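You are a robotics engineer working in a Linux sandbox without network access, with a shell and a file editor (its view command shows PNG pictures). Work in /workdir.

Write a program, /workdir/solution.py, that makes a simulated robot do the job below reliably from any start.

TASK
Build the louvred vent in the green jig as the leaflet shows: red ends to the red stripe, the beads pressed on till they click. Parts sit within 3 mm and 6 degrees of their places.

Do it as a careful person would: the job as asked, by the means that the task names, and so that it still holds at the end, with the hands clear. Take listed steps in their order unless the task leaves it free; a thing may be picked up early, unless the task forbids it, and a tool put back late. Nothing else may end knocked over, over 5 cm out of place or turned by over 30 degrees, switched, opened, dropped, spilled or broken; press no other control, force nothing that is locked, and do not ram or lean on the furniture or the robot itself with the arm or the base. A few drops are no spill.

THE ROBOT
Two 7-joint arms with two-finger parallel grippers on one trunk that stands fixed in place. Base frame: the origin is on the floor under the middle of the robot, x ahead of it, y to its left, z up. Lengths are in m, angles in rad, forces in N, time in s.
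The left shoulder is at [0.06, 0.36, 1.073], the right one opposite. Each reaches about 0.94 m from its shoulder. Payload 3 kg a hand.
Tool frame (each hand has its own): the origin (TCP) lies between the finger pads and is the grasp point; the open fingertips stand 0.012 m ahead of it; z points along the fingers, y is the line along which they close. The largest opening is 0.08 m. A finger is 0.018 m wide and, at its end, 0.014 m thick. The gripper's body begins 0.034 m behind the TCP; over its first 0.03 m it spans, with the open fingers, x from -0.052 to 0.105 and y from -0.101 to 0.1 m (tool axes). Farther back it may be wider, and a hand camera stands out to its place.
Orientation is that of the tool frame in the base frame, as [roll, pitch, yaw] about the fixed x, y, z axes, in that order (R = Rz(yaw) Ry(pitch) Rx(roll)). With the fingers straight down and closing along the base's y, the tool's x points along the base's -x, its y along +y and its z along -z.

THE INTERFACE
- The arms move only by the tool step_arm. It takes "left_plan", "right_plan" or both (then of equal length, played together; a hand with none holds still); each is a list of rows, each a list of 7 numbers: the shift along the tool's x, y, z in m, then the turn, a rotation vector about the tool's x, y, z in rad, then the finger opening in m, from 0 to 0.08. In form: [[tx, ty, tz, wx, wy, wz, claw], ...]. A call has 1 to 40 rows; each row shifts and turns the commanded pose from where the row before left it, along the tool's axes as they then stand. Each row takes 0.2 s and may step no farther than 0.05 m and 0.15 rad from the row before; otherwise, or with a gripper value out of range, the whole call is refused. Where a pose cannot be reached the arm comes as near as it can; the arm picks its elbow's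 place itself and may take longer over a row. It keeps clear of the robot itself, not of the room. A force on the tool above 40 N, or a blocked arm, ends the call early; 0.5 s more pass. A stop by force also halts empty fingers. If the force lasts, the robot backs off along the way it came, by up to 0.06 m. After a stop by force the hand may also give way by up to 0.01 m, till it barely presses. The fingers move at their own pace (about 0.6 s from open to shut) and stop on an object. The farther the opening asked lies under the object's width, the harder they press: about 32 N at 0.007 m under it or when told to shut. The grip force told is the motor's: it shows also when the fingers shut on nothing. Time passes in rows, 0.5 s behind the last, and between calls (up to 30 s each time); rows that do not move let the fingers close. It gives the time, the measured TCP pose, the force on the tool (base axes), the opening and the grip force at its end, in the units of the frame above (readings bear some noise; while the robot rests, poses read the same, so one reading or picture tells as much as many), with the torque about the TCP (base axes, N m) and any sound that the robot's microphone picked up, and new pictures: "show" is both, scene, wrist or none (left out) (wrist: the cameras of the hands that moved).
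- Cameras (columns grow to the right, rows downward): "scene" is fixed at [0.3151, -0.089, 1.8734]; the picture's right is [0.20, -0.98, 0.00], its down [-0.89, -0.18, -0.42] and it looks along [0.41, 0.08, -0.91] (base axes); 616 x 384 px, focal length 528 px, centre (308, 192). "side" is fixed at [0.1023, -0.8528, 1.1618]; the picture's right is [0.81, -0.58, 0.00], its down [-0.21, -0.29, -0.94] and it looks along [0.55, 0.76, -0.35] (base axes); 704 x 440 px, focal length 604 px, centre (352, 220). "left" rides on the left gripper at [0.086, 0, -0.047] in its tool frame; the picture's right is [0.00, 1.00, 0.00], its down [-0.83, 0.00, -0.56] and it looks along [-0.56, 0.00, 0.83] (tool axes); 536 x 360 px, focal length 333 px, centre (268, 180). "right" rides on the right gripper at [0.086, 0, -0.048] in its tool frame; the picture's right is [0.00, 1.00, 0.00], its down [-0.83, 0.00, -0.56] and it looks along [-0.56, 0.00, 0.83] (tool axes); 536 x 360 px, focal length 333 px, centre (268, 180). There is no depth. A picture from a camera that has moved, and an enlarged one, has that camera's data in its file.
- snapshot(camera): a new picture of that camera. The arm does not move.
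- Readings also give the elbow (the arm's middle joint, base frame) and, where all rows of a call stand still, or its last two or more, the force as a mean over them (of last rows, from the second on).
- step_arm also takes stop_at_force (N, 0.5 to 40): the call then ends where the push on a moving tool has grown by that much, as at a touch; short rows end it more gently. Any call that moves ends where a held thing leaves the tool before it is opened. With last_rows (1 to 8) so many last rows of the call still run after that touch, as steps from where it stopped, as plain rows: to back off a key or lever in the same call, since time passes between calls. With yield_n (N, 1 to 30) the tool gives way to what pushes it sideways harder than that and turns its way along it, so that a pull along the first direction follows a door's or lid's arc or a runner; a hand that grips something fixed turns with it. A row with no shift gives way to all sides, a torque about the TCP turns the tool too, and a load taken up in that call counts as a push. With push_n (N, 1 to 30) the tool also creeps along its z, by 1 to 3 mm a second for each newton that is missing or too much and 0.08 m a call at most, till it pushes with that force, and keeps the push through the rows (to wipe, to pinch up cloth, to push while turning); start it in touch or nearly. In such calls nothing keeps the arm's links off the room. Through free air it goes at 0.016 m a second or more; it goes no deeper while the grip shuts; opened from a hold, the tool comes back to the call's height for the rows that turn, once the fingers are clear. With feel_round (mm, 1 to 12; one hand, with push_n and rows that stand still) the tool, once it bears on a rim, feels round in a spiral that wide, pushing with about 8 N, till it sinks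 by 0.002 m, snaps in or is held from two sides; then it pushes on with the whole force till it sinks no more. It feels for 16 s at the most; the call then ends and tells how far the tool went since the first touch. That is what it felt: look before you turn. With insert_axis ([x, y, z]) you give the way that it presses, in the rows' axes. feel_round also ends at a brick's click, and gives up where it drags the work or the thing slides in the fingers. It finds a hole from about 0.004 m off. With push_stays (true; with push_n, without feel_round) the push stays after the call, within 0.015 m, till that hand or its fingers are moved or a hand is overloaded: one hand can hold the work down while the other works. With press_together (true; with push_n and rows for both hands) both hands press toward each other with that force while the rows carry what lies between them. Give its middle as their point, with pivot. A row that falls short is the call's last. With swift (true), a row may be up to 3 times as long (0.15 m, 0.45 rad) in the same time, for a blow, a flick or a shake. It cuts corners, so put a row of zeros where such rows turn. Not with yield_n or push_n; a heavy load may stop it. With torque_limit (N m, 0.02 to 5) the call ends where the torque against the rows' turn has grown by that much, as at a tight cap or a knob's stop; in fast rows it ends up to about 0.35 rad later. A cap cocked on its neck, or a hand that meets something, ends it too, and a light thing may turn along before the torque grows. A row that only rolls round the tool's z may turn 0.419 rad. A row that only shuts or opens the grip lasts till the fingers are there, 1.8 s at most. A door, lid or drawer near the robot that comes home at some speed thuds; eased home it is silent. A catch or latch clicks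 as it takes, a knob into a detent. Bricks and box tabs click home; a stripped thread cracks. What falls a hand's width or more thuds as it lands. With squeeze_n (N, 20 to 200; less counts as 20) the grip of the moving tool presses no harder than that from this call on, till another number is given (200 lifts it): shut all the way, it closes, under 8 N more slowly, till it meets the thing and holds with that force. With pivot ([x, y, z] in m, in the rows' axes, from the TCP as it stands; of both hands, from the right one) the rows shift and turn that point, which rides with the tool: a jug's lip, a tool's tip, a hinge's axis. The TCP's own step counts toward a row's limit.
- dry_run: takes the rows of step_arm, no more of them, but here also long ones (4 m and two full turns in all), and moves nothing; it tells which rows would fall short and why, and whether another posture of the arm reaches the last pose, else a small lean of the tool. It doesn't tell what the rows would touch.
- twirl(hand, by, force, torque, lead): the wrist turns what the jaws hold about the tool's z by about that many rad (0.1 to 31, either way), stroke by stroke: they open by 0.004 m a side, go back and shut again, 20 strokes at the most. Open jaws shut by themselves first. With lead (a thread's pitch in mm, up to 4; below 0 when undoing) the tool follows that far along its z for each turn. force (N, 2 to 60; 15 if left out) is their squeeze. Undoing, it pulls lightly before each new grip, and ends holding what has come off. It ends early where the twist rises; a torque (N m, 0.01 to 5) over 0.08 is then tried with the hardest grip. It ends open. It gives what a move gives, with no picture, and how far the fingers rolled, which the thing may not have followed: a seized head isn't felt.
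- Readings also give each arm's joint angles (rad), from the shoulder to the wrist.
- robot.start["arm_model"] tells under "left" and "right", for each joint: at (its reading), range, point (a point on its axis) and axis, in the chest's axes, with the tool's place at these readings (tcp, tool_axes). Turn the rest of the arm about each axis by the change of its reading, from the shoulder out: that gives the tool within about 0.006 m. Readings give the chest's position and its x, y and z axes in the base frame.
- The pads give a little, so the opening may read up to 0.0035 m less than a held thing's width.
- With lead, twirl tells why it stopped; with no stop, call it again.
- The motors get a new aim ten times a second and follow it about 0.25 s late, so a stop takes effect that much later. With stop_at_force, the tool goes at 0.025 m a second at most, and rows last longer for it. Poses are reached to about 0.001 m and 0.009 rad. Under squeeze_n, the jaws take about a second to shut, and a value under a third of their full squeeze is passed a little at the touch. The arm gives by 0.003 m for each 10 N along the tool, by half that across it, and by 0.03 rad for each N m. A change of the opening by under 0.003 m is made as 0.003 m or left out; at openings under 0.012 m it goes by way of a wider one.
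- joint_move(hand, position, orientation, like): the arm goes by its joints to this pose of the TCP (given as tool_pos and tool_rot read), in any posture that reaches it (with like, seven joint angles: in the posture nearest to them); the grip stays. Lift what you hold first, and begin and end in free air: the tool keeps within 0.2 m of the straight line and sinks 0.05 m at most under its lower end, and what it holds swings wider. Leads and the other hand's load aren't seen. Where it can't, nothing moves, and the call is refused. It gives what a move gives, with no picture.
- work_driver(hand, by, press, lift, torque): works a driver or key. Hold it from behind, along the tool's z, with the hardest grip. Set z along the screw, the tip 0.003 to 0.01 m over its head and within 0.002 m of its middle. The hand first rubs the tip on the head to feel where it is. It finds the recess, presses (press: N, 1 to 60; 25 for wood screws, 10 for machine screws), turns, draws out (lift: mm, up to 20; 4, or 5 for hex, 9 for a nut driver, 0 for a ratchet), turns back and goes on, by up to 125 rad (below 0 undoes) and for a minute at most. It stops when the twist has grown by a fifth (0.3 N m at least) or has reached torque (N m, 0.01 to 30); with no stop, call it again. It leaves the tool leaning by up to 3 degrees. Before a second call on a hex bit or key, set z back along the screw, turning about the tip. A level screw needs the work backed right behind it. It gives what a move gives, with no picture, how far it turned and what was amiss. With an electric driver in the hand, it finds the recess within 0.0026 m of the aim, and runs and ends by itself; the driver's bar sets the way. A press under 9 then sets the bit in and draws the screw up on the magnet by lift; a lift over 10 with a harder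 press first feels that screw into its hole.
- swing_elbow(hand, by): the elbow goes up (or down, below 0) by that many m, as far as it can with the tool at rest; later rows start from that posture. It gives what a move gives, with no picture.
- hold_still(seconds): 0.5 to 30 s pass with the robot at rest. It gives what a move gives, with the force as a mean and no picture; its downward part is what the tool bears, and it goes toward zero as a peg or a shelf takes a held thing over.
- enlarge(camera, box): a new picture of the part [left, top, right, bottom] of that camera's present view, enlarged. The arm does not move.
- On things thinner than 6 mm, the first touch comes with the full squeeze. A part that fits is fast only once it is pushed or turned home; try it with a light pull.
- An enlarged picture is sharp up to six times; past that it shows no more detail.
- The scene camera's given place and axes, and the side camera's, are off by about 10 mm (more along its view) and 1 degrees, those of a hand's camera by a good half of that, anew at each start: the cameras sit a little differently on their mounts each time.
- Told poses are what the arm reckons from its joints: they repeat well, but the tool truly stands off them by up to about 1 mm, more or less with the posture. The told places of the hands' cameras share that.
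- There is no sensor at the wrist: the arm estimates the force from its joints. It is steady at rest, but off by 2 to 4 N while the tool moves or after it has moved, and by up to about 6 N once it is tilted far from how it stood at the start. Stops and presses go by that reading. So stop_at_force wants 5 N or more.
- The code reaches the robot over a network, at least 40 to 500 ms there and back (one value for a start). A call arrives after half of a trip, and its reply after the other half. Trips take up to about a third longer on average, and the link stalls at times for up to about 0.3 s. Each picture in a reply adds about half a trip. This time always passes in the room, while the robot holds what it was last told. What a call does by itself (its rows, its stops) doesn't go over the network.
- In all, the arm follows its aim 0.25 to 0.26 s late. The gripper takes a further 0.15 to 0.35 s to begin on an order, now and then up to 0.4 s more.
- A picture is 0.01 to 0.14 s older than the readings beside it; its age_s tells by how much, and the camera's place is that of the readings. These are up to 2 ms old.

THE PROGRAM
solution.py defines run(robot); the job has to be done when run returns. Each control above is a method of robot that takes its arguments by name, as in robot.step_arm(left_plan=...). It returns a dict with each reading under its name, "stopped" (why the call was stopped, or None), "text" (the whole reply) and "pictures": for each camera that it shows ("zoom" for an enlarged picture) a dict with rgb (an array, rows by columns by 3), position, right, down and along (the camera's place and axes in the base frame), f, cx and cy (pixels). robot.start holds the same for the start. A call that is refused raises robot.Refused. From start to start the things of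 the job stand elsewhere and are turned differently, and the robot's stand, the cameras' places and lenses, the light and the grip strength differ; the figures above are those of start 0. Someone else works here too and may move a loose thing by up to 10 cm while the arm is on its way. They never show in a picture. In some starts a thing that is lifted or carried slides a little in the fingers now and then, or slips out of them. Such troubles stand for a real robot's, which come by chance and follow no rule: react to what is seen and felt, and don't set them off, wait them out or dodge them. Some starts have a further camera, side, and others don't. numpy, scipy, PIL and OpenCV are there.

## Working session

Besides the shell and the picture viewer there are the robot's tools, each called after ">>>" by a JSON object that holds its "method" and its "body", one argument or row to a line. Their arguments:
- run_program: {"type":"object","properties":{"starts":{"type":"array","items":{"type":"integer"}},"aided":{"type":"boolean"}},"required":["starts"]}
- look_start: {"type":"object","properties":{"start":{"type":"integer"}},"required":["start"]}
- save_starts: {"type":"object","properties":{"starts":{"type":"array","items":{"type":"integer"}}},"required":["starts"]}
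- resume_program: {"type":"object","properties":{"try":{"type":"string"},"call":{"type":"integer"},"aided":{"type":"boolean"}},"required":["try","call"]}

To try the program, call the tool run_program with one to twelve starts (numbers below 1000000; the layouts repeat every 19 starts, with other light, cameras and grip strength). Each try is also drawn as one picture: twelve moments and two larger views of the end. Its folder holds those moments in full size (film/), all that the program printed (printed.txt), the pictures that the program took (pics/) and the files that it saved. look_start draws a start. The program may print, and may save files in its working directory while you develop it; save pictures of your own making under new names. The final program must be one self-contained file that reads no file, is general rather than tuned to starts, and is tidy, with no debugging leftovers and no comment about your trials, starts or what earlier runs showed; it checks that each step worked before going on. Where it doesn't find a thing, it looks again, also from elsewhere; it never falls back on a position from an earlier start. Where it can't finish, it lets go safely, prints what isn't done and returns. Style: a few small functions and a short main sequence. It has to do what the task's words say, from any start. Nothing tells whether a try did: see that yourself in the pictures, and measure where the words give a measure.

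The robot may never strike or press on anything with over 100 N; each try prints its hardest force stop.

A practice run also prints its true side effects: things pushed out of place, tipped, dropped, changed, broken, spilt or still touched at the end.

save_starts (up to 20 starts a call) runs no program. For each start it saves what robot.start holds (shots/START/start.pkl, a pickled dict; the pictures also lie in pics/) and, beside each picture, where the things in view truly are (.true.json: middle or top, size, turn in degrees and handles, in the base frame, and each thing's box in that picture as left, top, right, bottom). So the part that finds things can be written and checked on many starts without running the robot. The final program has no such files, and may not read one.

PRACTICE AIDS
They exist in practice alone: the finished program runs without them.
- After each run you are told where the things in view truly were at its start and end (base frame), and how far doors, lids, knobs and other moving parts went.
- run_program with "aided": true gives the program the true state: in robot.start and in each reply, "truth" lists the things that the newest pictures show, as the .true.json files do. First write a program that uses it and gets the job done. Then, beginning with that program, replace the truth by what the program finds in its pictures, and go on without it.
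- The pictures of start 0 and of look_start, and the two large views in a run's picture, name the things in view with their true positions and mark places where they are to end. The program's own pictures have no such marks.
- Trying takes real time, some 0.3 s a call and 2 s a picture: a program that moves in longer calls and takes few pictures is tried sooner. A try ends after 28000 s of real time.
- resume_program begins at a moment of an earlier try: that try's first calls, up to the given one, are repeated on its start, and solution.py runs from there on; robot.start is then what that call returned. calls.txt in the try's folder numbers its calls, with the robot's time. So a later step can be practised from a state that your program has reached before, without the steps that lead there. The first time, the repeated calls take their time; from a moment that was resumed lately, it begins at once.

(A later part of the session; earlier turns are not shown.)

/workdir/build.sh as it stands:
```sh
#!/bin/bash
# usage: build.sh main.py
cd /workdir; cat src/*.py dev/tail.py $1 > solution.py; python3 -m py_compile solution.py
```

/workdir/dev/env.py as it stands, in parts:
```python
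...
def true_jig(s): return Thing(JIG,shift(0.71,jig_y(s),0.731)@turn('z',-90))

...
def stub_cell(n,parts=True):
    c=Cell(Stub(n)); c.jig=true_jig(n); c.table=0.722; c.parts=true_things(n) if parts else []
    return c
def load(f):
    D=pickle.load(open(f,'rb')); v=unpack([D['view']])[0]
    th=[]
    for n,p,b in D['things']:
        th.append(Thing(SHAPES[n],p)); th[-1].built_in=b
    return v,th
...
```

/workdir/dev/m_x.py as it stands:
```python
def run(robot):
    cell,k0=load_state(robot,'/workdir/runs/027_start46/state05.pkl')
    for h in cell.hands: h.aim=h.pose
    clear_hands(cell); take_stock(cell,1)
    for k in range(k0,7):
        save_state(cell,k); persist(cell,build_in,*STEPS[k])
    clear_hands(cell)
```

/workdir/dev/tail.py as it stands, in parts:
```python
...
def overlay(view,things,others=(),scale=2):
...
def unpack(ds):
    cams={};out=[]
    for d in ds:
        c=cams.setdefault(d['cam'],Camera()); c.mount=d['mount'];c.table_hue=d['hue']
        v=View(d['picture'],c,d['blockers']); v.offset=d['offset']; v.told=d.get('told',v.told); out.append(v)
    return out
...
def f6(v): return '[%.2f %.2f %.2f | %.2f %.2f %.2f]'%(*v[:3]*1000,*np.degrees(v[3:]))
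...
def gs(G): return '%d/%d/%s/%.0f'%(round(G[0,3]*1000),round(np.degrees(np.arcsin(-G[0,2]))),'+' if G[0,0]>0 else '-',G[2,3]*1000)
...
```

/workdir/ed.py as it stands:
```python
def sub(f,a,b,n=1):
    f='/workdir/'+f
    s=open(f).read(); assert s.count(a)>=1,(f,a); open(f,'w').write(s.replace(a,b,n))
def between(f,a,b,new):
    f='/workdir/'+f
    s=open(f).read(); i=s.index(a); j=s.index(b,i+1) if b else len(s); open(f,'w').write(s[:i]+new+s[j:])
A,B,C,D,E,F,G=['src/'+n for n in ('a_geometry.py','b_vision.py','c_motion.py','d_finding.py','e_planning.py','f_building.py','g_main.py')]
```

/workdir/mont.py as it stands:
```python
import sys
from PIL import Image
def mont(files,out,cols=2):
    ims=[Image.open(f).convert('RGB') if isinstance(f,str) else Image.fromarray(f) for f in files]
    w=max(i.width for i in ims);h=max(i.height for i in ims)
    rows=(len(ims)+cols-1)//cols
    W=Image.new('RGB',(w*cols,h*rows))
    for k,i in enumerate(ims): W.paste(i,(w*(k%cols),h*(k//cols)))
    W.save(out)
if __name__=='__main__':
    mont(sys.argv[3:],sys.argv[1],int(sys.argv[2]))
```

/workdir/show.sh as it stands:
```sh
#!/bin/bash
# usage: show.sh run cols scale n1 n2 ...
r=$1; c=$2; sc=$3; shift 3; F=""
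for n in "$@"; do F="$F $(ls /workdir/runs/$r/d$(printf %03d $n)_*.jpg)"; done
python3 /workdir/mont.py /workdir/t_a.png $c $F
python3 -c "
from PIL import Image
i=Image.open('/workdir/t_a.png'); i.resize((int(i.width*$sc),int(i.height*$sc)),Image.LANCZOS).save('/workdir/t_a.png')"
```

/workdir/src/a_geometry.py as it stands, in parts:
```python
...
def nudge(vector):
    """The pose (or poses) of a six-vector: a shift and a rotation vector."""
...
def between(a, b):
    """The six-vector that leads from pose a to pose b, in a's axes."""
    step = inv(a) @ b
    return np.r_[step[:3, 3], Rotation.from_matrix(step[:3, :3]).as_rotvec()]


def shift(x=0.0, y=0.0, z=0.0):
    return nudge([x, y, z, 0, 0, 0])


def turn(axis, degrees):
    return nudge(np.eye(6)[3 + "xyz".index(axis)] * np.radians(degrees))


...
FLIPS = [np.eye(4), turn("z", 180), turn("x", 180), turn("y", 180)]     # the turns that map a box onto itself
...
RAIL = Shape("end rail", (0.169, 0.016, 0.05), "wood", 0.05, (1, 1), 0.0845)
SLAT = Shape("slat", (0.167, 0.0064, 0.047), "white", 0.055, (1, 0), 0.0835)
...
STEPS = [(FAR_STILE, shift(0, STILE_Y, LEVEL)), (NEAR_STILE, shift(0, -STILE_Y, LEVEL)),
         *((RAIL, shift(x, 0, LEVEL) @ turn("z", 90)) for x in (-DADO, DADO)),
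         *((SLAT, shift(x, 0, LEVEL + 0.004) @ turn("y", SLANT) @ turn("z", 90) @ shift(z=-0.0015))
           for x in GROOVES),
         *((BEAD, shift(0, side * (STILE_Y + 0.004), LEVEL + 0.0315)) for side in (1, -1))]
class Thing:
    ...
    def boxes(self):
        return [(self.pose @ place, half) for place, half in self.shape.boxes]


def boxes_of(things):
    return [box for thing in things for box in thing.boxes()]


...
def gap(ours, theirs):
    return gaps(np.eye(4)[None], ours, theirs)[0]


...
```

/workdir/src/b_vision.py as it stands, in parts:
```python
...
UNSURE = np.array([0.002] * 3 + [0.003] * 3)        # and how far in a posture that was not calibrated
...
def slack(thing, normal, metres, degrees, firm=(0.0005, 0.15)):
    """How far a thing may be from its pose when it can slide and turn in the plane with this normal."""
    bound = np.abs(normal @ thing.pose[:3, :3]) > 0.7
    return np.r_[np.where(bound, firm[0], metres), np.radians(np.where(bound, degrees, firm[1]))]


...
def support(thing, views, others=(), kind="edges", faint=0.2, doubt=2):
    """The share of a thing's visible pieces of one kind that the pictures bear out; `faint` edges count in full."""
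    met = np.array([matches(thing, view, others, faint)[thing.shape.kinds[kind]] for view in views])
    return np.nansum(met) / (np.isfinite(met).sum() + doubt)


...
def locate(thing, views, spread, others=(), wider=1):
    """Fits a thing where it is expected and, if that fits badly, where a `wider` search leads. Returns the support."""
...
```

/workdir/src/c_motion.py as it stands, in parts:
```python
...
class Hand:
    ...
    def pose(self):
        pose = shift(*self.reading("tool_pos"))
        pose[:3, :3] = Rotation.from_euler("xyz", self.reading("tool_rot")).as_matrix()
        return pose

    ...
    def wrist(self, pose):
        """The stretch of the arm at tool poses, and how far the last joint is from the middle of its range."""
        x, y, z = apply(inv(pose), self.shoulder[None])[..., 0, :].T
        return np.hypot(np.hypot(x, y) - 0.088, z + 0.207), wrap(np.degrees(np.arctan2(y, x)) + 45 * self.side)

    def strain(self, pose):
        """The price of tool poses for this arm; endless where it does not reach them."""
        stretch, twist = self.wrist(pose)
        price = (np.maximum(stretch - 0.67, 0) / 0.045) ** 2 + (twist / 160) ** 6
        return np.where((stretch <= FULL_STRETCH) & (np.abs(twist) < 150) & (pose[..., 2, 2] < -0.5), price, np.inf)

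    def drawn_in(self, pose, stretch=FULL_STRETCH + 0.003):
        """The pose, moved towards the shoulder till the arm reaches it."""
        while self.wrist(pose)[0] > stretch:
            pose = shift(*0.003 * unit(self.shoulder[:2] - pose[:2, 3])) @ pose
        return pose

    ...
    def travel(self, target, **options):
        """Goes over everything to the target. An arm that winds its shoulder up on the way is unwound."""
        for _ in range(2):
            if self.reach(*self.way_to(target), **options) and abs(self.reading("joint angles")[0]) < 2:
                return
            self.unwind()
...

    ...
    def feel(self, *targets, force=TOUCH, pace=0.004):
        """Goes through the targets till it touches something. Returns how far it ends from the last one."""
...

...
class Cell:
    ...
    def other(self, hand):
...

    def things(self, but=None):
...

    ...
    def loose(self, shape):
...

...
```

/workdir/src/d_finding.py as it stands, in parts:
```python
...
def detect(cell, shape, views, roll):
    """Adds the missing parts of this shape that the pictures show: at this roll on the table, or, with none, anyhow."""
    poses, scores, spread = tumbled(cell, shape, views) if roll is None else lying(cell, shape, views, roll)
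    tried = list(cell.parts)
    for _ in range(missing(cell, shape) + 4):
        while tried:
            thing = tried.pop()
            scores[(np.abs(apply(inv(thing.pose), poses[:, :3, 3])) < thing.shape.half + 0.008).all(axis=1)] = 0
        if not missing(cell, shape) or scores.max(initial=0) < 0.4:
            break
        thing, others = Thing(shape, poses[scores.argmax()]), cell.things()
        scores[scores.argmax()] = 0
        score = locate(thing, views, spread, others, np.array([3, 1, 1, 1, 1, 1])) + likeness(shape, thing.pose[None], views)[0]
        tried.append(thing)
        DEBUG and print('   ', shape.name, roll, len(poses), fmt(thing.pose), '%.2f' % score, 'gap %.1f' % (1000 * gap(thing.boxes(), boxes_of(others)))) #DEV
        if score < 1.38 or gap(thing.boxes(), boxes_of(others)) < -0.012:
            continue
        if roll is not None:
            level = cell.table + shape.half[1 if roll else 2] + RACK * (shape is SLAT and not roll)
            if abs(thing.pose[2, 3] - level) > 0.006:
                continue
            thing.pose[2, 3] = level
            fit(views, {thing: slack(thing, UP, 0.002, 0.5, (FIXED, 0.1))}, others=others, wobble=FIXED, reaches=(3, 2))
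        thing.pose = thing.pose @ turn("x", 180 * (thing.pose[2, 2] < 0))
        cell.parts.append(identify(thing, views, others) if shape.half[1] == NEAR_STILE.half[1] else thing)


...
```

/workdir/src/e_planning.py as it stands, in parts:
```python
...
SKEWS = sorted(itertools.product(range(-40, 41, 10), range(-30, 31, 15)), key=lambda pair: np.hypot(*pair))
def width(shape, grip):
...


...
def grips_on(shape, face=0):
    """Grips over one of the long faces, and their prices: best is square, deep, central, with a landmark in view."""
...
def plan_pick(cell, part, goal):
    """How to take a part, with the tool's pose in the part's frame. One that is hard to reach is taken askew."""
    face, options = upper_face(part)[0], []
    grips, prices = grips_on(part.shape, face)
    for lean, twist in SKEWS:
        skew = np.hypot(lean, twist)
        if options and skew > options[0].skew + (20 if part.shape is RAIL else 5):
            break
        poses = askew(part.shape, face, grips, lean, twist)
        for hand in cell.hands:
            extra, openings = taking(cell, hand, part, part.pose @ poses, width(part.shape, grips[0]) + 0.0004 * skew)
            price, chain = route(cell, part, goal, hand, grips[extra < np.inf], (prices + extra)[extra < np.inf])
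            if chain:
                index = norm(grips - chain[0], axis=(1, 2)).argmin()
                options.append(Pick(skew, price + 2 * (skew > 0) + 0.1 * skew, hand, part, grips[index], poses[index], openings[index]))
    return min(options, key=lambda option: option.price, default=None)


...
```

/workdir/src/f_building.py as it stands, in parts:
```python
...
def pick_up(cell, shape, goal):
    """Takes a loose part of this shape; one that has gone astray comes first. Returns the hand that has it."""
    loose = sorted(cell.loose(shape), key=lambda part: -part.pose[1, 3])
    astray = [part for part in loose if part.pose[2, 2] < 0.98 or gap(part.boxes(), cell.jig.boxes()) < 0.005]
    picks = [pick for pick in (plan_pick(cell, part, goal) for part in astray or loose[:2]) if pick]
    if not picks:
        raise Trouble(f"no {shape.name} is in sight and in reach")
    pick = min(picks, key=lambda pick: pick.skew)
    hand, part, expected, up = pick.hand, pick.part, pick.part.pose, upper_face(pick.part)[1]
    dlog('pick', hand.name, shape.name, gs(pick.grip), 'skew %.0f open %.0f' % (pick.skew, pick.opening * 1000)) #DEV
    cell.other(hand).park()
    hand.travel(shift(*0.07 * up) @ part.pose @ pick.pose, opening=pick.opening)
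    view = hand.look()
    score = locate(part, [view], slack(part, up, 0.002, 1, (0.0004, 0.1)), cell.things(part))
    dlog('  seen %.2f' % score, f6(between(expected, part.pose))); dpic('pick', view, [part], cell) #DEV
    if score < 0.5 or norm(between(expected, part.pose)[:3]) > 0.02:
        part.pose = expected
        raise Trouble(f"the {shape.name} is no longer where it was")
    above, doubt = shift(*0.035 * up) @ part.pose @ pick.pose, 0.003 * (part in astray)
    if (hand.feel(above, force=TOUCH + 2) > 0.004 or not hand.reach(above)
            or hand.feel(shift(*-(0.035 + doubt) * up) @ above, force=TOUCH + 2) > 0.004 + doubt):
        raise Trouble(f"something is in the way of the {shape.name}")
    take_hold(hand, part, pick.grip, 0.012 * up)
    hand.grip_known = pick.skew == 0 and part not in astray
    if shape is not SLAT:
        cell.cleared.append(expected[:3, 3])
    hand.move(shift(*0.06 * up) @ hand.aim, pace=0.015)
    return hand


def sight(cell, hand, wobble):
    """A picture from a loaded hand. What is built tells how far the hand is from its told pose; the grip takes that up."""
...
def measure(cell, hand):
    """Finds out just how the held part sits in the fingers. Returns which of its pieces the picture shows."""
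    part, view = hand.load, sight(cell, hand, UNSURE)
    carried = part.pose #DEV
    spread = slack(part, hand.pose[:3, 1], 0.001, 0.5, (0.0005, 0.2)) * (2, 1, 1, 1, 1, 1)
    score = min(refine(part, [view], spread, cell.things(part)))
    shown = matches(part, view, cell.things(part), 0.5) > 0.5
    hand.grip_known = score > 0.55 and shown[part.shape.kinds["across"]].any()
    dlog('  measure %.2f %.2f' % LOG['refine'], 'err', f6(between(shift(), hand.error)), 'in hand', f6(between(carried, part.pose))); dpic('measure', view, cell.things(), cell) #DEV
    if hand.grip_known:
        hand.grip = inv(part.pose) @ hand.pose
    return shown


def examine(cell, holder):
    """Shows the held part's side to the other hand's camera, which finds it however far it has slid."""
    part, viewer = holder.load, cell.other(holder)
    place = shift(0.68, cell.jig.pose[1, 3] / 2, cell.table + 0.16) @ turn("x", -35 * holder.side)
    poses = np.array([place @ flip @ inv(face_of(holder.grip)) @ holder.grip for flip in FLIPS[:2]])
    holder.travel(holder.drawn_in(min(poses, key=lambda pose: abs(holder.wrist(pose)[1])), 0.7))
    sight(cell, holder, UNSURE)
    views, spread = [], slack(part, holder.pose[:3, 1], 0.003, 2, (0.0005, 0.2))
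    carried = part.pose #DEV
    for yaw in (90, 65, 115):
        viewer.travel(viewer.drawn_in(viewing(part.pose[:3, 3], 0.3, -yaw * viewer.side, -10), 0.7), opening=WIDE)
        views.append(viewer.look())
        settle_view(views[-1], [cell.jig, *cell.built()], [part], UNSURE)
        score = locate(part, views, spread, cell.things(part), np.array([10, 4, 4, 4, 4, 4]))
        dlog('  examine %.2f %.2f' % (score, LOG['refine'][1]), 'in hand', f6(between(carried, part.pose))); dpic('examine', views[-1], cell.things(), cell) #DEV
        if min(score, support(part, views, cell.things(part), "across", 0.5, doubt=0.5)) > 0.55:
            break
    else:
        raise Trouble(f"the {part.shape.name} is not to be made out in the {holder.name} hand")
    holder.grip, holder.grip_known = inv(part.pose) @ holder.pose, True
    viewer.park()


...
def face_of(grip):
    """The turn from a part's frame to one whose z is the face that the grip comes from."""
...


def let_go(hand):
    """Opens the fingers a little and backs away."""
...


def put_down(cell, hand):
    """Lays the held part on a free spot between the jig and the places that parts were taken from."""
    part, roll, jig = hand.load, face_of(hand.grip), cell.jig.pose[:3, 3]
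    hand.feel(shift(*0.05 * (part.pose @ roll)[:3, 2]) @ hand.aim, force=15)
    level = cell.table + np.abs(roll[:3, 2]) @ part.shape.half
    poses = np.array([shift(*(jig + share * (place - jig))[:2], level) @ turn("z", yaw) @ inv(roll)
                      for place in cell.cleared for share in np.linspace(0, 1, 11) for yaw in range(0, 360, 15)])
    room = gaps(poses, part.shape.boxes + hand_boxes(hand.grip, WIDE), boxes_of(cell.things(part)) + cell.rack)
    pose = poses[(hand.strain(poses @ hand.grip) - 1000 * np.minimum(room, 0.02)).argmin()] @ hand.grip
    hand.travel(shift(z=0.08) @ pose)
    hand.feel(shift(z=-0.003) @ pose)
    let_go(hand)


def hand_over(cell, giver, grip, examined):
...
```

```bash
cd /workdir && cut -c1-200 runs/046_start46/log.txt | head -20; grep -o "('slat', '[^']*')\]" runs/046_start46/log.txt; ls runs/046_start46/*.jpg | head -12 | xargs -n1 basename | tr '\n' ' '; ./show.sh 046_start46 2 0.65 7 8 9 10
```

```text
[206] parts 12 [('bead', '[805.7 -480.8 728.1 | -0.02 0.09 4.05]'), ('bead', '[765.1 -364.2 728.1 | -0.05 0.03 1.89]'), ('slat', '[654.0 332.8 751.1 | 0.08 -0.08 0.28]'), ('slat', '[654.1 296.4 751.1 
[206] == step 5 t=421
[206] pick left slat 75/10/+/0 skew 10 open 63
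[208]   seen 0.86 [-2.84 0.87 0.08 | -0.01 0.32 -0.20]
[218]   examine 0.52 0.20 in hand [2.05 -9.12 0.26 | 0.78 -1.86 5.40]
[220]   examine 0.52 0.42 in hand [2.82 -9.16 0.81 | 0.59 0.45 6.08]
[222]   examine 0.55 0.43 in hand [2.56 -9.21 0.35 | 0.52 0.25 5.94]
[222] TROUBLE the slat is not to be made out in the left hand
[250] parts 12 [('bead', '[805.6 -480.9 728.1 | -0.02 0.05 4.06]'), ('bead', '[765.1 -364.2 728.1 | -0.03 0.11 1.86]'), ('slat', '[654.2 332.8 751.1 | 0.03 -0.14 0.29]'), ('slat', '[654.5 296.4 751.1 
[250] TROUBLE no slat is in sight and in reach
[267] parts 12 [('bead', '[805.7 -481.3 728.1 | -0.00 0.03 4.06]'), ('bead', '[765.1 -364.6 728.1 | -0.02 0.11 1.85]'), ('slat', '[654.9 333.3 751.1 | -0.03 -0.14 0.19]'), ('slat', '[655.0 296.9 751.1
[267] TROUBLE no slat is in sight and in reach
[285] parts 12 [('bead', '[806.4 -480.8 728.1 | -0.00 0.03 4.05]'), ('bead', '[765.5 -364.1 728.1 | -0.02 -0.03 1.79]'), ('slat', '[653.3 332.4 751.1 | 0.03 -0.16 0.12]'), ('slat', '[654.0 295.9 751.1
[285] TROUBLE no slat is in sight and in reach
[304] parts 12 [('bead', '[805.8 -481.1 728.1 | -0.01 0.04 4.08]'), ('bead', '[765.1 -364.4 728.1 | -0.01 0.07 1.88]'), ('slat', '[654.0 332.9 751.1 | -0.01 -0.21 0.32]'), ('slat', '[654.3 296.4 751.1
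[304] TROUBLE no slat is in sight and in reach
[321] parts 12 [('bead', '[805.9 -481.0 728.1 | 0.01 0.04 4.09]'), ('bead', '[765.1 -364.3 728.1 | 0.01 0.07 1.87]'), ('slat', '[654.9 333.3 751.1 | -0.09 -0.19 0.21]'), ('slat', '[655.0 297.0 751.1 |
[321] TROUBLE no slat is in sight and in reach
('slat', '[645.0 376.0 744.5 | -89.43 0.88 173.69]')]
('slat', '[833.5 376.4 723.5 | -89.99 -0.01 120.50]')]
('slat', '[834.0 376.5 723.5 | -89.99 -0.01 120.47]')]
('slat', '[833.5 376.1 723.5 | -89.99 0.01 120.52]')]
('slat', '[833.2 376.6 723.5 | -89.99 0.02 120.54]')]
('slat', '[834.1 376.4 723.5 | -89.99 0.01 120.45]')]
d001_survey.jpg d002_survey.jpg d003_survey.jpg d004_survey.jpg d005_survey.jpg d006_survey.jpg d007_pick.jpg d008_examine.jpg d009_examine.jpg d010_examine.jpg d011_survey.jpg d012_survey.jpg 
```

View /workdir/t_a.png

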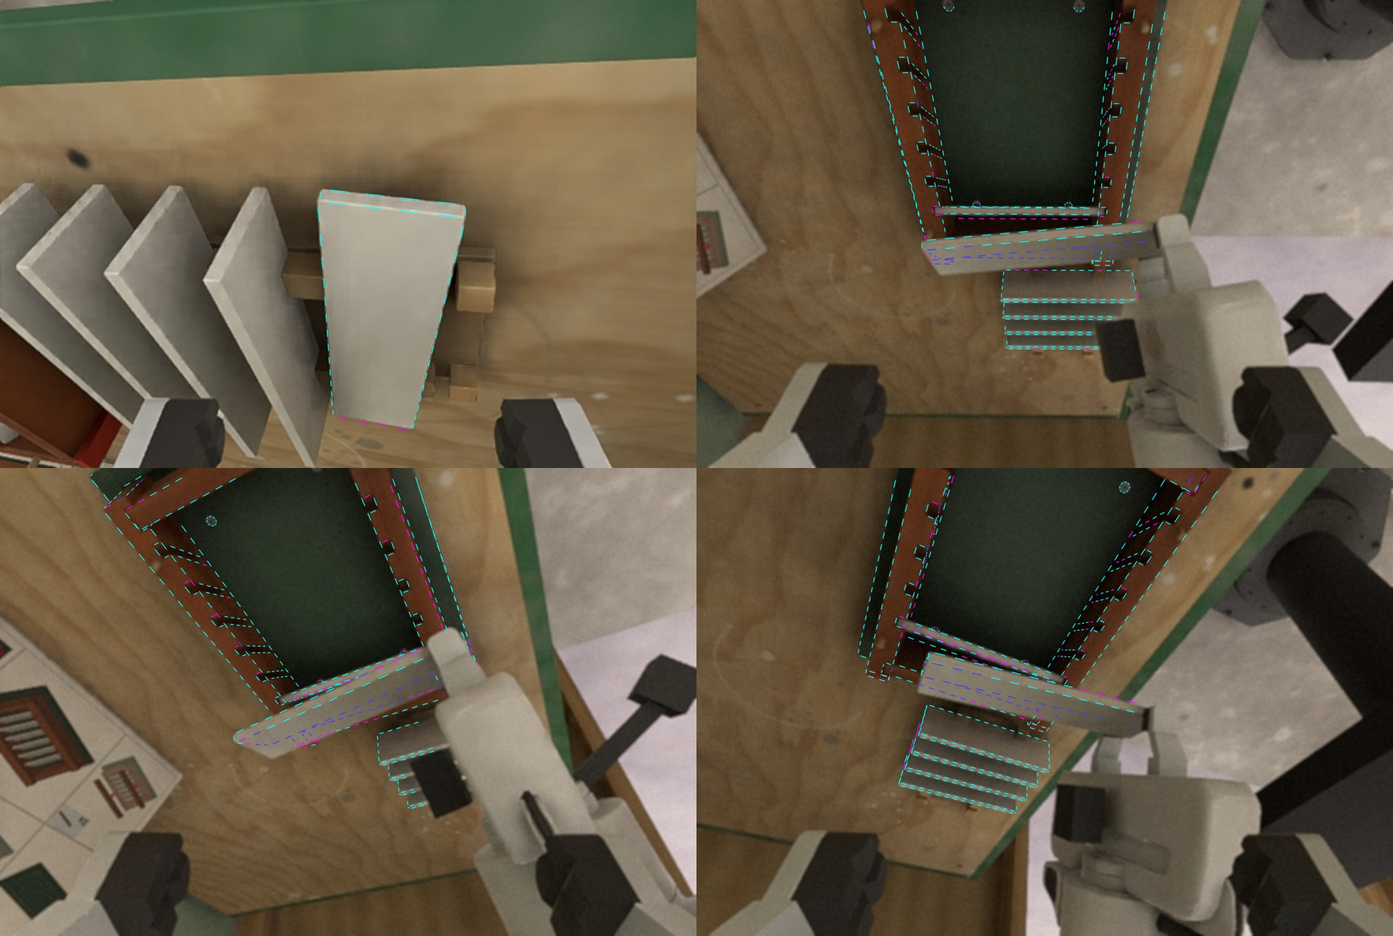

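```bash
cd /workdir && cat > t7.py <<'E'
from dev.env import *
r='runs/046_start46/'
Ds=[pickle.load(open(glob.glob(r+'d%03d_*.pkl'%n)[0],'rb')) for n in (8,9,10)]
views=unpack([D['view'] for D in Ds]); th=load(glob.glob(r+'d008*.pkl')[0])[1]
part=max(th,key=lambda t:t.pose[2,3]); others=[t for t in th if t is not part]
carried=part.pose@inv(nudge(np.r_[np.array([2.05,-9.12,0.26])/1000,np.radians([0.78,-1.86,5.40])]))
ims=[]
for firm in (0.2,1.5,3):
  for n in (1,2,3):
    part.pose=carried
    sp=slack(part,carried[:3,2],0.003,2,(0.0005,firm))
    sc=locate(part,views[:n],sp,others,np.array([10,4,4,4,4,4]))
    print(firm,n,'%.2f %.2f'%(sc,support(part,views[:n],others,'across',0.5,doubt=0.5)),f6(between(carried,part.pose)))
ims=[overlay(v,[part],others,2)[200:650,300:900] for v in views]
mont(ims,'t_a.png',3)
c=stub_cell(46); s=c.loose(SLAT)[0]; 
for x,y,yaw in ((0.834,0.377,120),(0.75,0.3,0),(0.8,0.2,45),(0.6,0.5,90),(0.55,0.3,0)):
    c.parts=[p for p in c.parts if p.shape is not RAIL]
    s.pose=shift(x,y,0.7252)@turn('z',yaw)@turn('x',-90)
    p=plan_pick(c,s,true_jig(46).pose@STEPS[5][1]); print(x,y,yaw,p and (p.hand.name,p.skew,gs(p.grip),p.opening))
E
python3 t7.py
```

```text
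0.2 1 0.58 0.36 [1.34 -9.01 -1.95 | 0.11 0.59 5.85]
0.2 2 0.52 0.40 [2.81 -9.10 0.80 | 0.76 0.44 6.07]
0.2 3 0.55 0.43 [2.58 -9.23 0.49 | 0.55 0.14 5.94]
1.5 1 0.84 0.62 [1.46 -5.10 -0.38 | 10.49 1.65 5.79]
1.5 2 0.70 0.65 [3.02 -5.11 3.19 | 11.35 -0.73 5.83]
1.5 3 0.90 0.62 [2.80 -15.16 0.43 | -14.37 -0.37 5.74]
3 1 0.65 0.51 [4.83 11.44 1.93 | 14.18 -15.21 -1.08]
3 2 0.91 0.81 [3.09 -15.19 1.30 | -14.26 -0.51 5.72]
3 3 0.90 0.62 [2.75 -15.12 0.20 | -14.40 -0.31 5.76]
0.834 0.377 120 ('left', np.float64(0.0), '75/10/+/0', np.float64(0.075))
0.75 0.3 0 ('left', np.float64(0.0), '38/10/+/0', np.float64(0.075))
0.8 0.2 45 ('left', np.float64(0.0), '50/0/+/0', np.float64(0.075))
0.6 0.5 90 ('left', np.float64(0.0), '62/10/+/0', np.float64(0.075))
0.55 0.3 0 ('left', np.float64(0.0), '-62/-10/-/0', np.float64(0.075))
```

View /workdir/t_a.png

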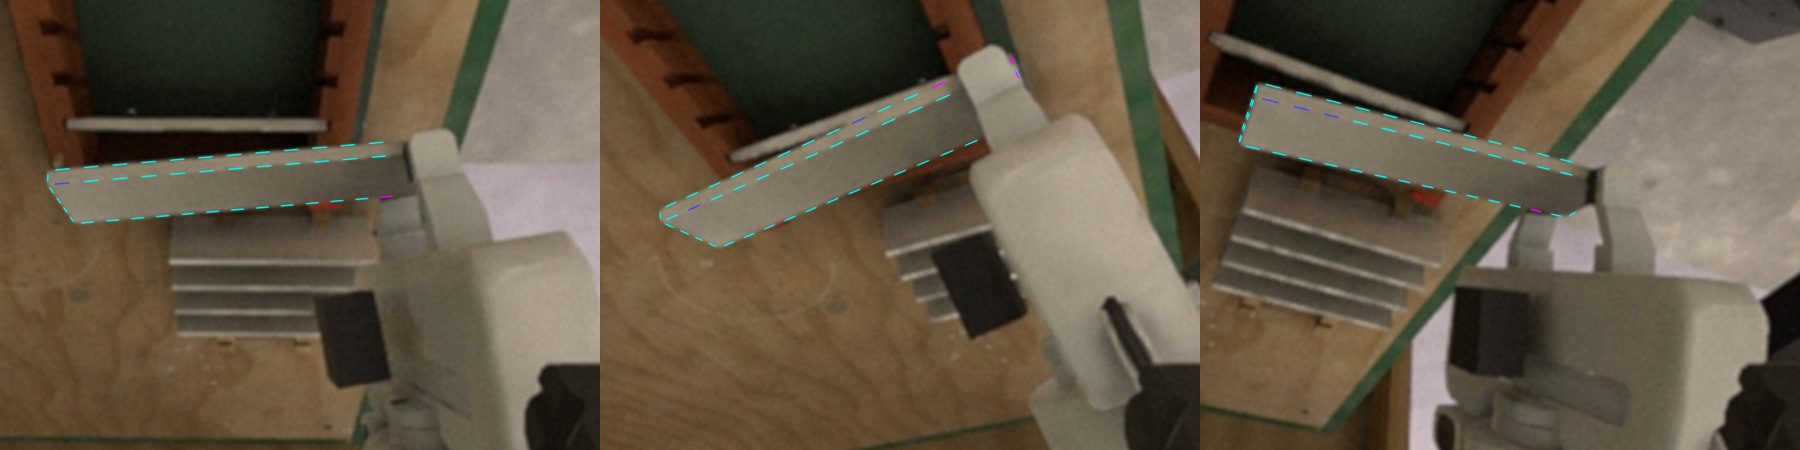

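```bash
cd /workdir && python3 - <<'E'
from ed import *
between(F,"def examine(","    carried = part.pose #DEV\n    for yaw",'''def examine(cell, holder):
    """Shows the held part to the other hand's camera, which finds it however far it has slid.

    A part that is held flat, by its narrow edges, can also have rolled; it takes two pictures to tell.
    """
    part, viewer, flat = holder.load, cell.other(holder), width(holder.load.shape, holder.grip) > 0.04
    place = shift(0.68, cell.jig.pose[1, 3] / 2, cell.table + 0.16) @ turn("x", 0 if flat else -35 * holder.side)
    poses = np.array([place @ flip @ inv(face_of(holder.grip)) @ holder.grip for flip in FLIPS[:2]])
    holder.travel(holder.drawn_in(min(poses, key=lambda pose: abs(holder.wrist(pose)[1])), 0.7))
    sight(cell, holder, UNSURE)
    views, spread = [], slack(part, holder.pose[:3, 1], 0.003, 2, (0.0005, 2.5 if flat else 0.2))
''')
sub(F,'''        if min(score, support(part, views, cell.things(part), "across", 0.5, doubt=0.5)) > 0.55:''','''        if len(views) > flat and min(score, support(part, views, cell.things(part), "across", 0.5, doubt=0.5)) > 0.55:''')
sub(F,'''    pose = poses[(hand.strain(poses @ hand.grip) - 1000 * np.minimum(room, 0.02)).argmin()] @ hand.grip
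    hand.travel(shift(z=0.08) @ pose)
    hand.feel(shift(z=-0.003) @ pose)
    let_go(hand)
''','''    pose = poses[(hand.strain(poses @ hand.grip) - 1000 * np.minimum(room, 0.02)).argmin()]
    hand.travel(shift(z=0.08) @ pose @ hand.grip)
    hand.feel(shift(z=-0.003) @ pose @ hand.grip)
    let_go(hand)
    part.pose = pose
''')
sub(F,'''    picks = [pick for pick in (plan_pick(cell, part, goal) for part in astray or loose[:2]) if pick]
    if not picks:
        raise''','''    for group in (astray, loose[:2], loose[2:]):
        picks = [pick for pick in (plan_pick(cell, part, goal) for part in group) if pick]
        if picks:
            break
    else:
        raise''')
E
./build.sh dev/m_x.py
```

```text
(no output)
```

>>> {"method": "resume_program", "body": {
  "try": "027_start46",
  "call": 195
}}

```text
start 46: the program ran to its end; ended at 698 s after 146 calls; force stops 0; side effects: none; picture: runs/047_start46/film.png
truly, at the start (base frame, m): near stile middle [0.834, -0.202, 0.751], turned -169.0 degrees; far stile middle [0.865, -0.287, 0.751], turned 173.0 degrees; end rail middle [0.916, 0.205, 0.747], turned 141.0 degrees; end rail middle [0.834, 0.376, 0.747], turned -119.0 degrees; louvre slat middle [0.655, 0.405, 0.751], turned -90.0 degrees; louvre slat middle [0.655, 0.369, 0.751], turned -90.0 degrees; louvre slat middle [0.655, 0.333, 0.751], turned -90.0 degrees; louvre slat middle [0.655, 0.297, 0.751], turned -90.0 degrees; louvre slat middle [0.655, 0.261, 0.751], turned -90.0 degrees; louvre slat middle [0.655, 0.225, 0.751], turned -90.0 degrees; face bead middle [0.765, -0.364, 0.728], turned 2.0 degrees; face bead middle [0.806, -0.481, 0.728], turned -176.0 degrees
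truly, at the end (base frame, m): near stile middle [0.622, 0.001, 0.761], turned -90.0 degrees; far stile middle [0.798, 0.001, 0.761], turned -90.0 degrees; end rail middle [0.71, -0.134, 0.757], turned 90.0 degrees; end rail middle [0.71, 0.134, 0.757], turned -90.0 degrees; louvre slat middle [0.71, 0.091, 0.76], turned -90.0 degrees; louvre slat middle [0.71, 0.019, 0.76], turned 90.0 degrees; louvre slat middle [0.709, 0.055, 0.76], turned -90.0 degrees; louvre slat middle [0.655, 0.297, 0.751], turned -90.0 degrees; louvre slat middle [0.655, 0.261, 0.751], turned -90.0 degrees; louvre slat middle [0.655, 0.225, 0.751], turned -90.0 degrees; face bead middle [0.765, -0.364, 0.728], turned 2.0 degrees; face bead middle [0.806, -0.481, 0.728], turned -176.0 degrees
Trouble: the left hand was stopped in row 4 (left hand): the held thing left the tool; the commanded pose is now the measured one.
Trouble: the slat is no longer where it was.
```

```bash
cd /workdir && cut -c1-170 runs/047_start46/log.txt | grep -v "sight\|lined\|started"; grep -o "('slat', '[^']*')\]" runs/047_start46/log.txt; ls runs/047_start46/*.jpg | xargs -n1 basename | grep -v "survey\|sight" | tr '\n' ' '
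```

```text
[207] parts 12 [('bead', '[805.7 -480.9 728.1 | -0.02 0.06 4.07]'), ('bead', '[765.0 -364.2 728.1 | -0.05 -0.01 1.87]'), ('slat', '[654.2 332.5 751.1 | 0.08 -0.07 0.56]')
[207] == step 5 t=423
[207] pick left slat -75/-10/-/-0 skew 32 open 80
[209]   seen 0.66 [3.03 -0.91 -0.70 | 0.12 0.53 -0.14]
[215]    ! ['stopped in row 4 (left hand): the held thing left the tool; the commanded pose is now the measured one']
[215] TROUBLE the left hand was stopped in row 4 (left hand): the held thing left the tool; the commanded pose is now the measured one
[234] parts 12 [('bead', '[805.7 -480.9 728.1 | -0.02 0.02 4.05]'), ('bead', '[765.1 -364.2 728.1 | -0.03 0.04 1.87]'), ('slat', '[658.7 332.8 751.1 | 0.08 -0.11 0.30]'),
[234] pick left slat -25/-10/-/22 skew 0 open 34
[236]   seen 0.92 [0.14 0.21 -0.39 | 0.01 0.04 -0.03]
[244]   measure 0.90 1.00 err [0.03 -0.47 0.13 | -0.25 -0.12 -0.00] in hand [0.50 -0.09 0.20 | 0.10 0.01 0.02]
[251]   in [-0.15 0.37 1.46 | -0.01 -0.07 -0.19] short 2.0 [-2.4 -1.5 -1.4]
[258]   inspect 0.94 0.96 [0.01 -1.06 -0.00 | -0.22 0.02 0.09]
[258] == step 6 t=526
[258] pick left slat -50/0/-/16 skew 0 open 18
[261]   seen 0.25 [1.02 7.92 0.15 | -0.14 0.04 1.54]
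[261] TROUBLE the slat is no longer where it was
[281] parts 12 [('bead', '[805.7 -480.7 728.1 | -0.02 -0.03 4.02]'), ('bead', '[765.1 -364.1 728.1 | -0.01 0.09 1.83]'), ('slat', '[654.5 296.1 751.1 | -0.15 -0.19 0.35]'
[281] pick left slat -62/-10/-/0 skew 0 open 67
[283]   seen 0.84 [2.43 0.87 -0.99 | -0.01 0.37 0.01]
[293]   examine 0.76 1.00 in hand [-2.02 6.79 -2.85 | 6.83 -1.94 10.42]
[295]   examine 0.51 0.50 in hand [0.53 4.85 -7.33 | 13.83 -5.05 14.87]
[297]   examine 0.69 0.67 in hand [-3.93 7.48 -2.06 | 6.67 0.46 7.82]
[298]   chain ['-61/-18/-/3', '38/0/+/16']
[311]   measure 0.92 0.83 err [1.13 0.30 0.15 | -0.04 -0.30 0.08] in hand [1.84 0.81 0.53 | -0.00 0.08 0.06]
[318]    ! ['stopped in row 5 (right hand): touch']
[318]   in [-0.72 2.54 35.35 | 0.29 0.08 -0.36] short 28.0 [-1.3  0.4  3.8]
[322]    ! ['stopped in row 29 (right hand): touch']
[322]   pushed right from 35.5 to 0.8 [-2.3  1.4  1.8]
[328]   inspect 0.97 0.97 [0.00 0.27 0.74 | 0.55 -0.03 -0.06]
('slat', '[648.5 375.0 745.2 | 88.44 -1.56 4.51]')]
('slat', '[658.8 332.8 751.1 | -0.00 -0.04 0.27]')]
('slat', '[676.9 360.7 744.1 | -89.65 0.95 -178.68]')]
d007_pick.jpg d014_pick.jpg d015_measure.jpg d018_inspect.jpg d019_pick.jpg d026_pick.jpg d027_examine.jpg d028_examine.jpg d029_examine.jpg d030_measure.jpg d033_inspect.jpg 
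```

```bash
cd /workdir && ./show.sh 047_start46 2 0.65 26 27 28 29
```

```text
(no output)
```

View /workdir/t_a.png

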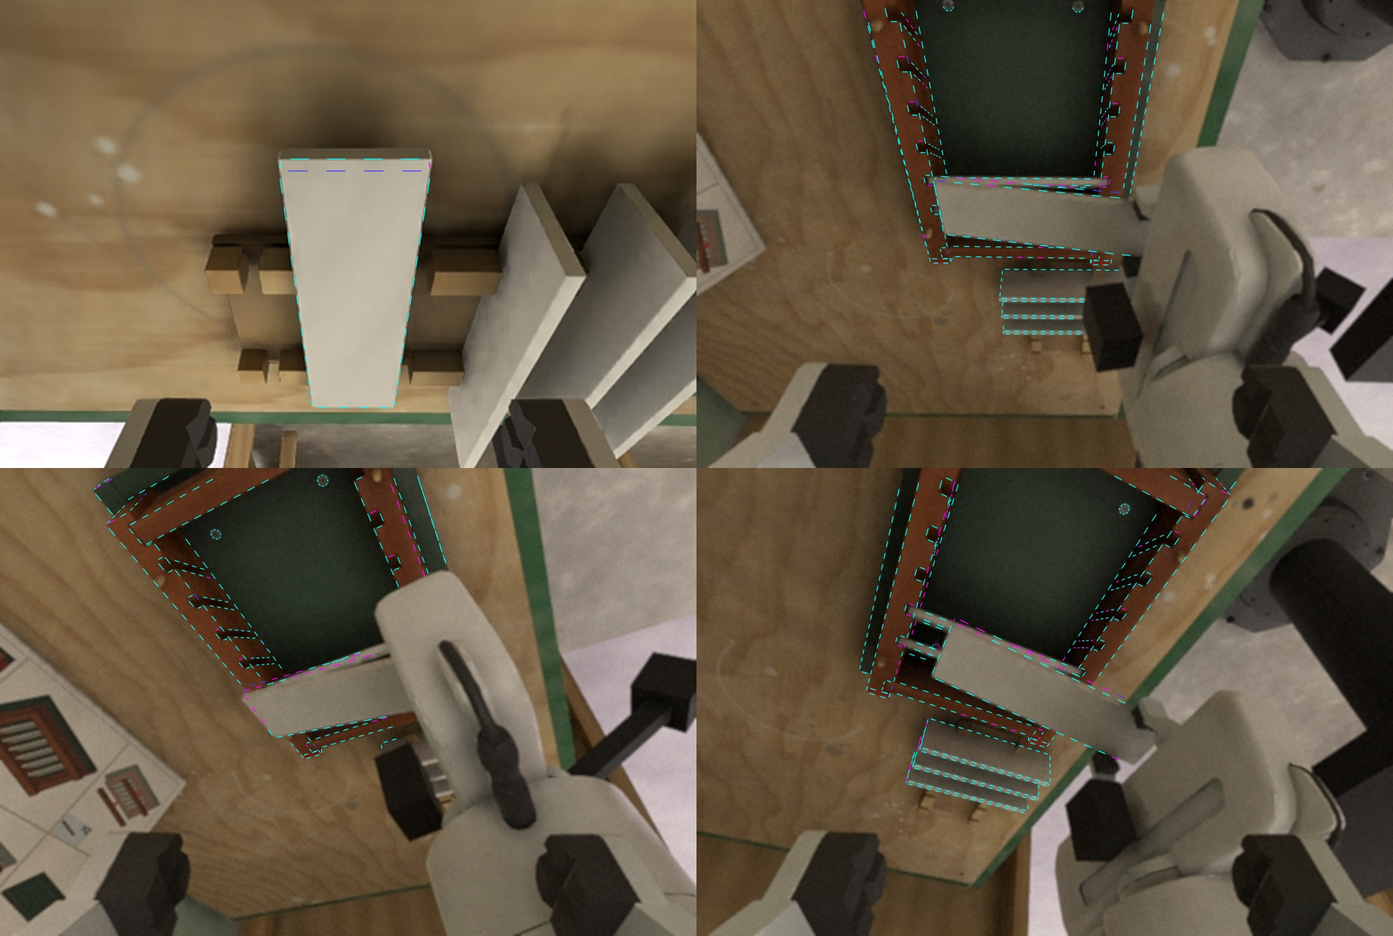

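```bash
cd /workdir && python3 - <<'E'
from ed import *
sub(E,'''    grips, prices = grips_on(part.shape, face)
    for lean, twist in SKEWS:
        skew = np.hypot(lean, twist)
''','''    grips, prices = grips_on(part.shape, face)
    steepest = np.degrees(np.arctan2(part.shape.half[2 - face % 2], part.shape.half[1 + face % 2]))
    for lean, twist in (pair for pair in SKEWS if abs(pair[0]) < steepest):
        skew = np.hypot(lean, twist)
''')
sub(D,'''        if score < 1.38 or gap(thing.boxes(), boxes_of(others)) < -0.012:
            continue
''','''        twice = any(norm(between(other.pose, thing.pose)[:3]) < 0.012 for other in cell.parts)
        if score < 1.38 or twice or gap(thing.boxes(), boxes_of(others)) < -0.012:
            continue
''')
E
./build.sh dev/m_x.py
```

```text
(no output)
```

>>> {"method": "resume_program", "body": {
  "try": "027_start46",
  "call": 195
}}

```text
start 46: the program ran to its end; ended at 862 s after 219 calls; force stops 0; side effects: none; picture: runs/048_start46/film.png
truly, at the start (base frame, m): near stile middle [0.834, -0.202, 0.751], turned -169.0 degrees; far stile middle [0.865, -0.287, 0.751], turned 173.0 degrees; end rail middle [0.916, 0.205, 0.747], turned 141.0 degrees; end rail middle [0.834, 0.376, 0.747], turned -119.0 degrees; louvre slat middle [0.655, 0.405, 0.751], turned -90.0 degrees; louvre slat middle [0.655, 0.369, 0.751], turned -90.0 degrees; louvre slat middle [0.655, 0.333, 0.751], turned -90.0 degrees; louvre slat middle [0.655, 0.297, 0.751], turned -90.0 degrees; louvre slat middle [0.655, 0.261, 0.751], turned -90.0 degrees; louvre slat middle [0.655, 0.225, 0.751], turned -90.0 degrees; face bead middle [0.765, -0.364, 0.728], turned 2.0 degrees; face bead middle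 [0.806, -0.481, 0.728], turned -176.0 degrees
truly, at the end (base frame, m): near stile middle [0.622, 0.001, 0.761], turned -90.0 degrees; far stile middle [0.798, 0.001, 0.761], turned -90.0 degrees; end rail middle [0.71, -0.134, 0.757], turned 90.0 degrees; end rail middle [0.71, 0.134, 0.757], turned -90.0 degrees; louvre slat middle [0.71, 0.091, 0.76], turned -90.0 degrees; louvre slat middle [0.709, 0.055, 0.76], turned 90.0 degrees; louvre slat middle [0.71, 0.019, 0.76], turned -90.0 degrees; louvre slat middle [0.655, 0.297, 0.751], turned -90.0 degrees; louvre slat middle [0.655, 0.261, 0.751], turned -90.0 degrees; louvre slat middle [0.655, 0.225, 0.751], turned -90.0 degrees; face bead middle [0.765, -0.364, 0.728], turned 2.0 degrees; face bead middle [0.806, -0.481, 0.728], turned -176.0 degrees
Trouble: the slat slipped out of the left hand.
Trouble: the left hand missed the slat.
Trouble: the left hand missed the slat.
Trouble: the slat slipped out of the left hand.
```

```bash
cd /workdir && cut -c1-150 runs/048_start46/log.txt | grep -v "sight\|lined\|started\|parts"; grep -o "('slat', '[^']*')\]" runs/048_start46/log.txt; ls runs/048_start46/*.jpg | xargs -n1 basename | grep -v "survey\|sight" | tr '\n' ' '; ./show.sh 048_start46 2 0.6 $(ls runs/048_start46/*pick.jpg | head -4 | sed 's/.*d0*\([0-9]*\)_pick.*/\1/')
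```

```text
[207] == step 5 t=422
[207] pick left slat -75/0/-/-0 skew 30 open 71
[209]   seen 0.68 [0.21 -0.54 -1.36 | 0.02 0.14 0.02]
[216]    ! ['stopped in row 3 (left hand): the held thing left the tool; the commanded pose is now the measured one']
[216] TROUBLE the slat slipped out of the left hand
[235] pick left slat -62/-10/-/0 skew 0 open 75
[237]   seen 0.95 [2.42 1.17 -0.13 | -0.03 0.08 0.12]
[244] TROUBLE the left hand missed the slat
[264] pick left slat -62/-10/-/0 skew 0 open 75
[266]   seen 0.95 [1.22 0.05 -0.40 | -0.03 0.08 -0.10]
[273] TROUBLE the left hand missed the slat
[293] pick left slat 62/10/+/-0 skew 0 open 75
[295]   seen 0.51 [-0.64 1.15 -3.38 | 0.10 -1.88 -0.02]
[305]   examine 0.56 0.80 in hand [0.21 4.35 3.19 | -11.17 3.09 -3.21]
[307]   examine 0.68 0.80 in hand [3.40 12.16 -4.27 | -6.16 2.35 -3.77]
[308] TROUBLE the slat slipped out of the left hand
[327] pick left slat 62/10/+/-0 skew 0 open 75
[329]   seen 0.95 [-0.97 -0.56 0.32 | 0.03 -0.01 0.15]
[339]   examine 0.88 1.00 in hand [1.54 2.23 0.06 | 1.51 -0.27 -0.16]
[341]   examine 0.91 1.00 in hand [1.08 1.79 0.07 | 1.08 0.89 1.01]
[342]   chain ['62/11/+/1', '-50/0/-/16']
[355]   measure 0.90 0.83 err [0.47 0.34 0.33 | 0.05 -0.14 0.04] in hand [-0.40 -0.96 -0.55 | 0.02 -0.59 0.01]
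[362]   in [-1.13 0.01 3.20 | 0.11 0.01 0.02] short 4.0 [-1.1 -0.3  4.4]
[368]   inspect 0.97 0.97 [-1.13 -0.11 1.03 | 0.40 -0.01 0.02]
[368] == step 6 t=777
[368] pick left slat -50/0/-/16 skew 0 open 18
[374]   seen 0.94 [0.54 0.37 0.05 | -0.09 -0.03 -0.23]
[383]   measure 0.71 0.87 err [0.08 0.46 0.61 | 0.10 -0.05 0.04] in hand [-0.65 -0.12 0.30 | -0.03 0.20 0.03]
[390]    ! ['stopped in row 5 (left hand): touch']
[390]   in [0.74 -2.31 41.82 | -0.19 -0.34 -0.21] short 28.0 [-0.1 -2.1 -0.5]
[396]    ! ['stopped in row 34 (right hand): touch']
[396]   pushed right from 42.3 to 1.1 [-1.1  0.7  3.7]
[401]   inspect 0.97 0.97 [0.00 0.61 0.96 | 0.46 -0.24 -0.06]
('slat', '[649.1 375.0 745.1 | 86.87 0.24 3.99]')]
('slat', '[717.6 363.4 741.6 | -89.35 11.18 -0.20]')]
('slat', '[720.8 360.8 739.7 | -89.53 11.27 -0.93]')]
('slat', '[724.7 360.8 724.8 | 89.99 -0.01 -0.16]')]
('slat', '[670.5 -3.1 771.3 | 89.20 -19.59 -179.96]')]
d007_pick.jpg d014_pick.jpg d021_pick.jpg d028_pick.jpg d029_examine.jpg d030_examine.jpg d037_pick.jpg d038_examine.jpg d039_examine.jpg d040_measure.jpg d043_inspect.jpg d044_pick.jpg d045_measure.jpg d048_inspect.jpg 
```

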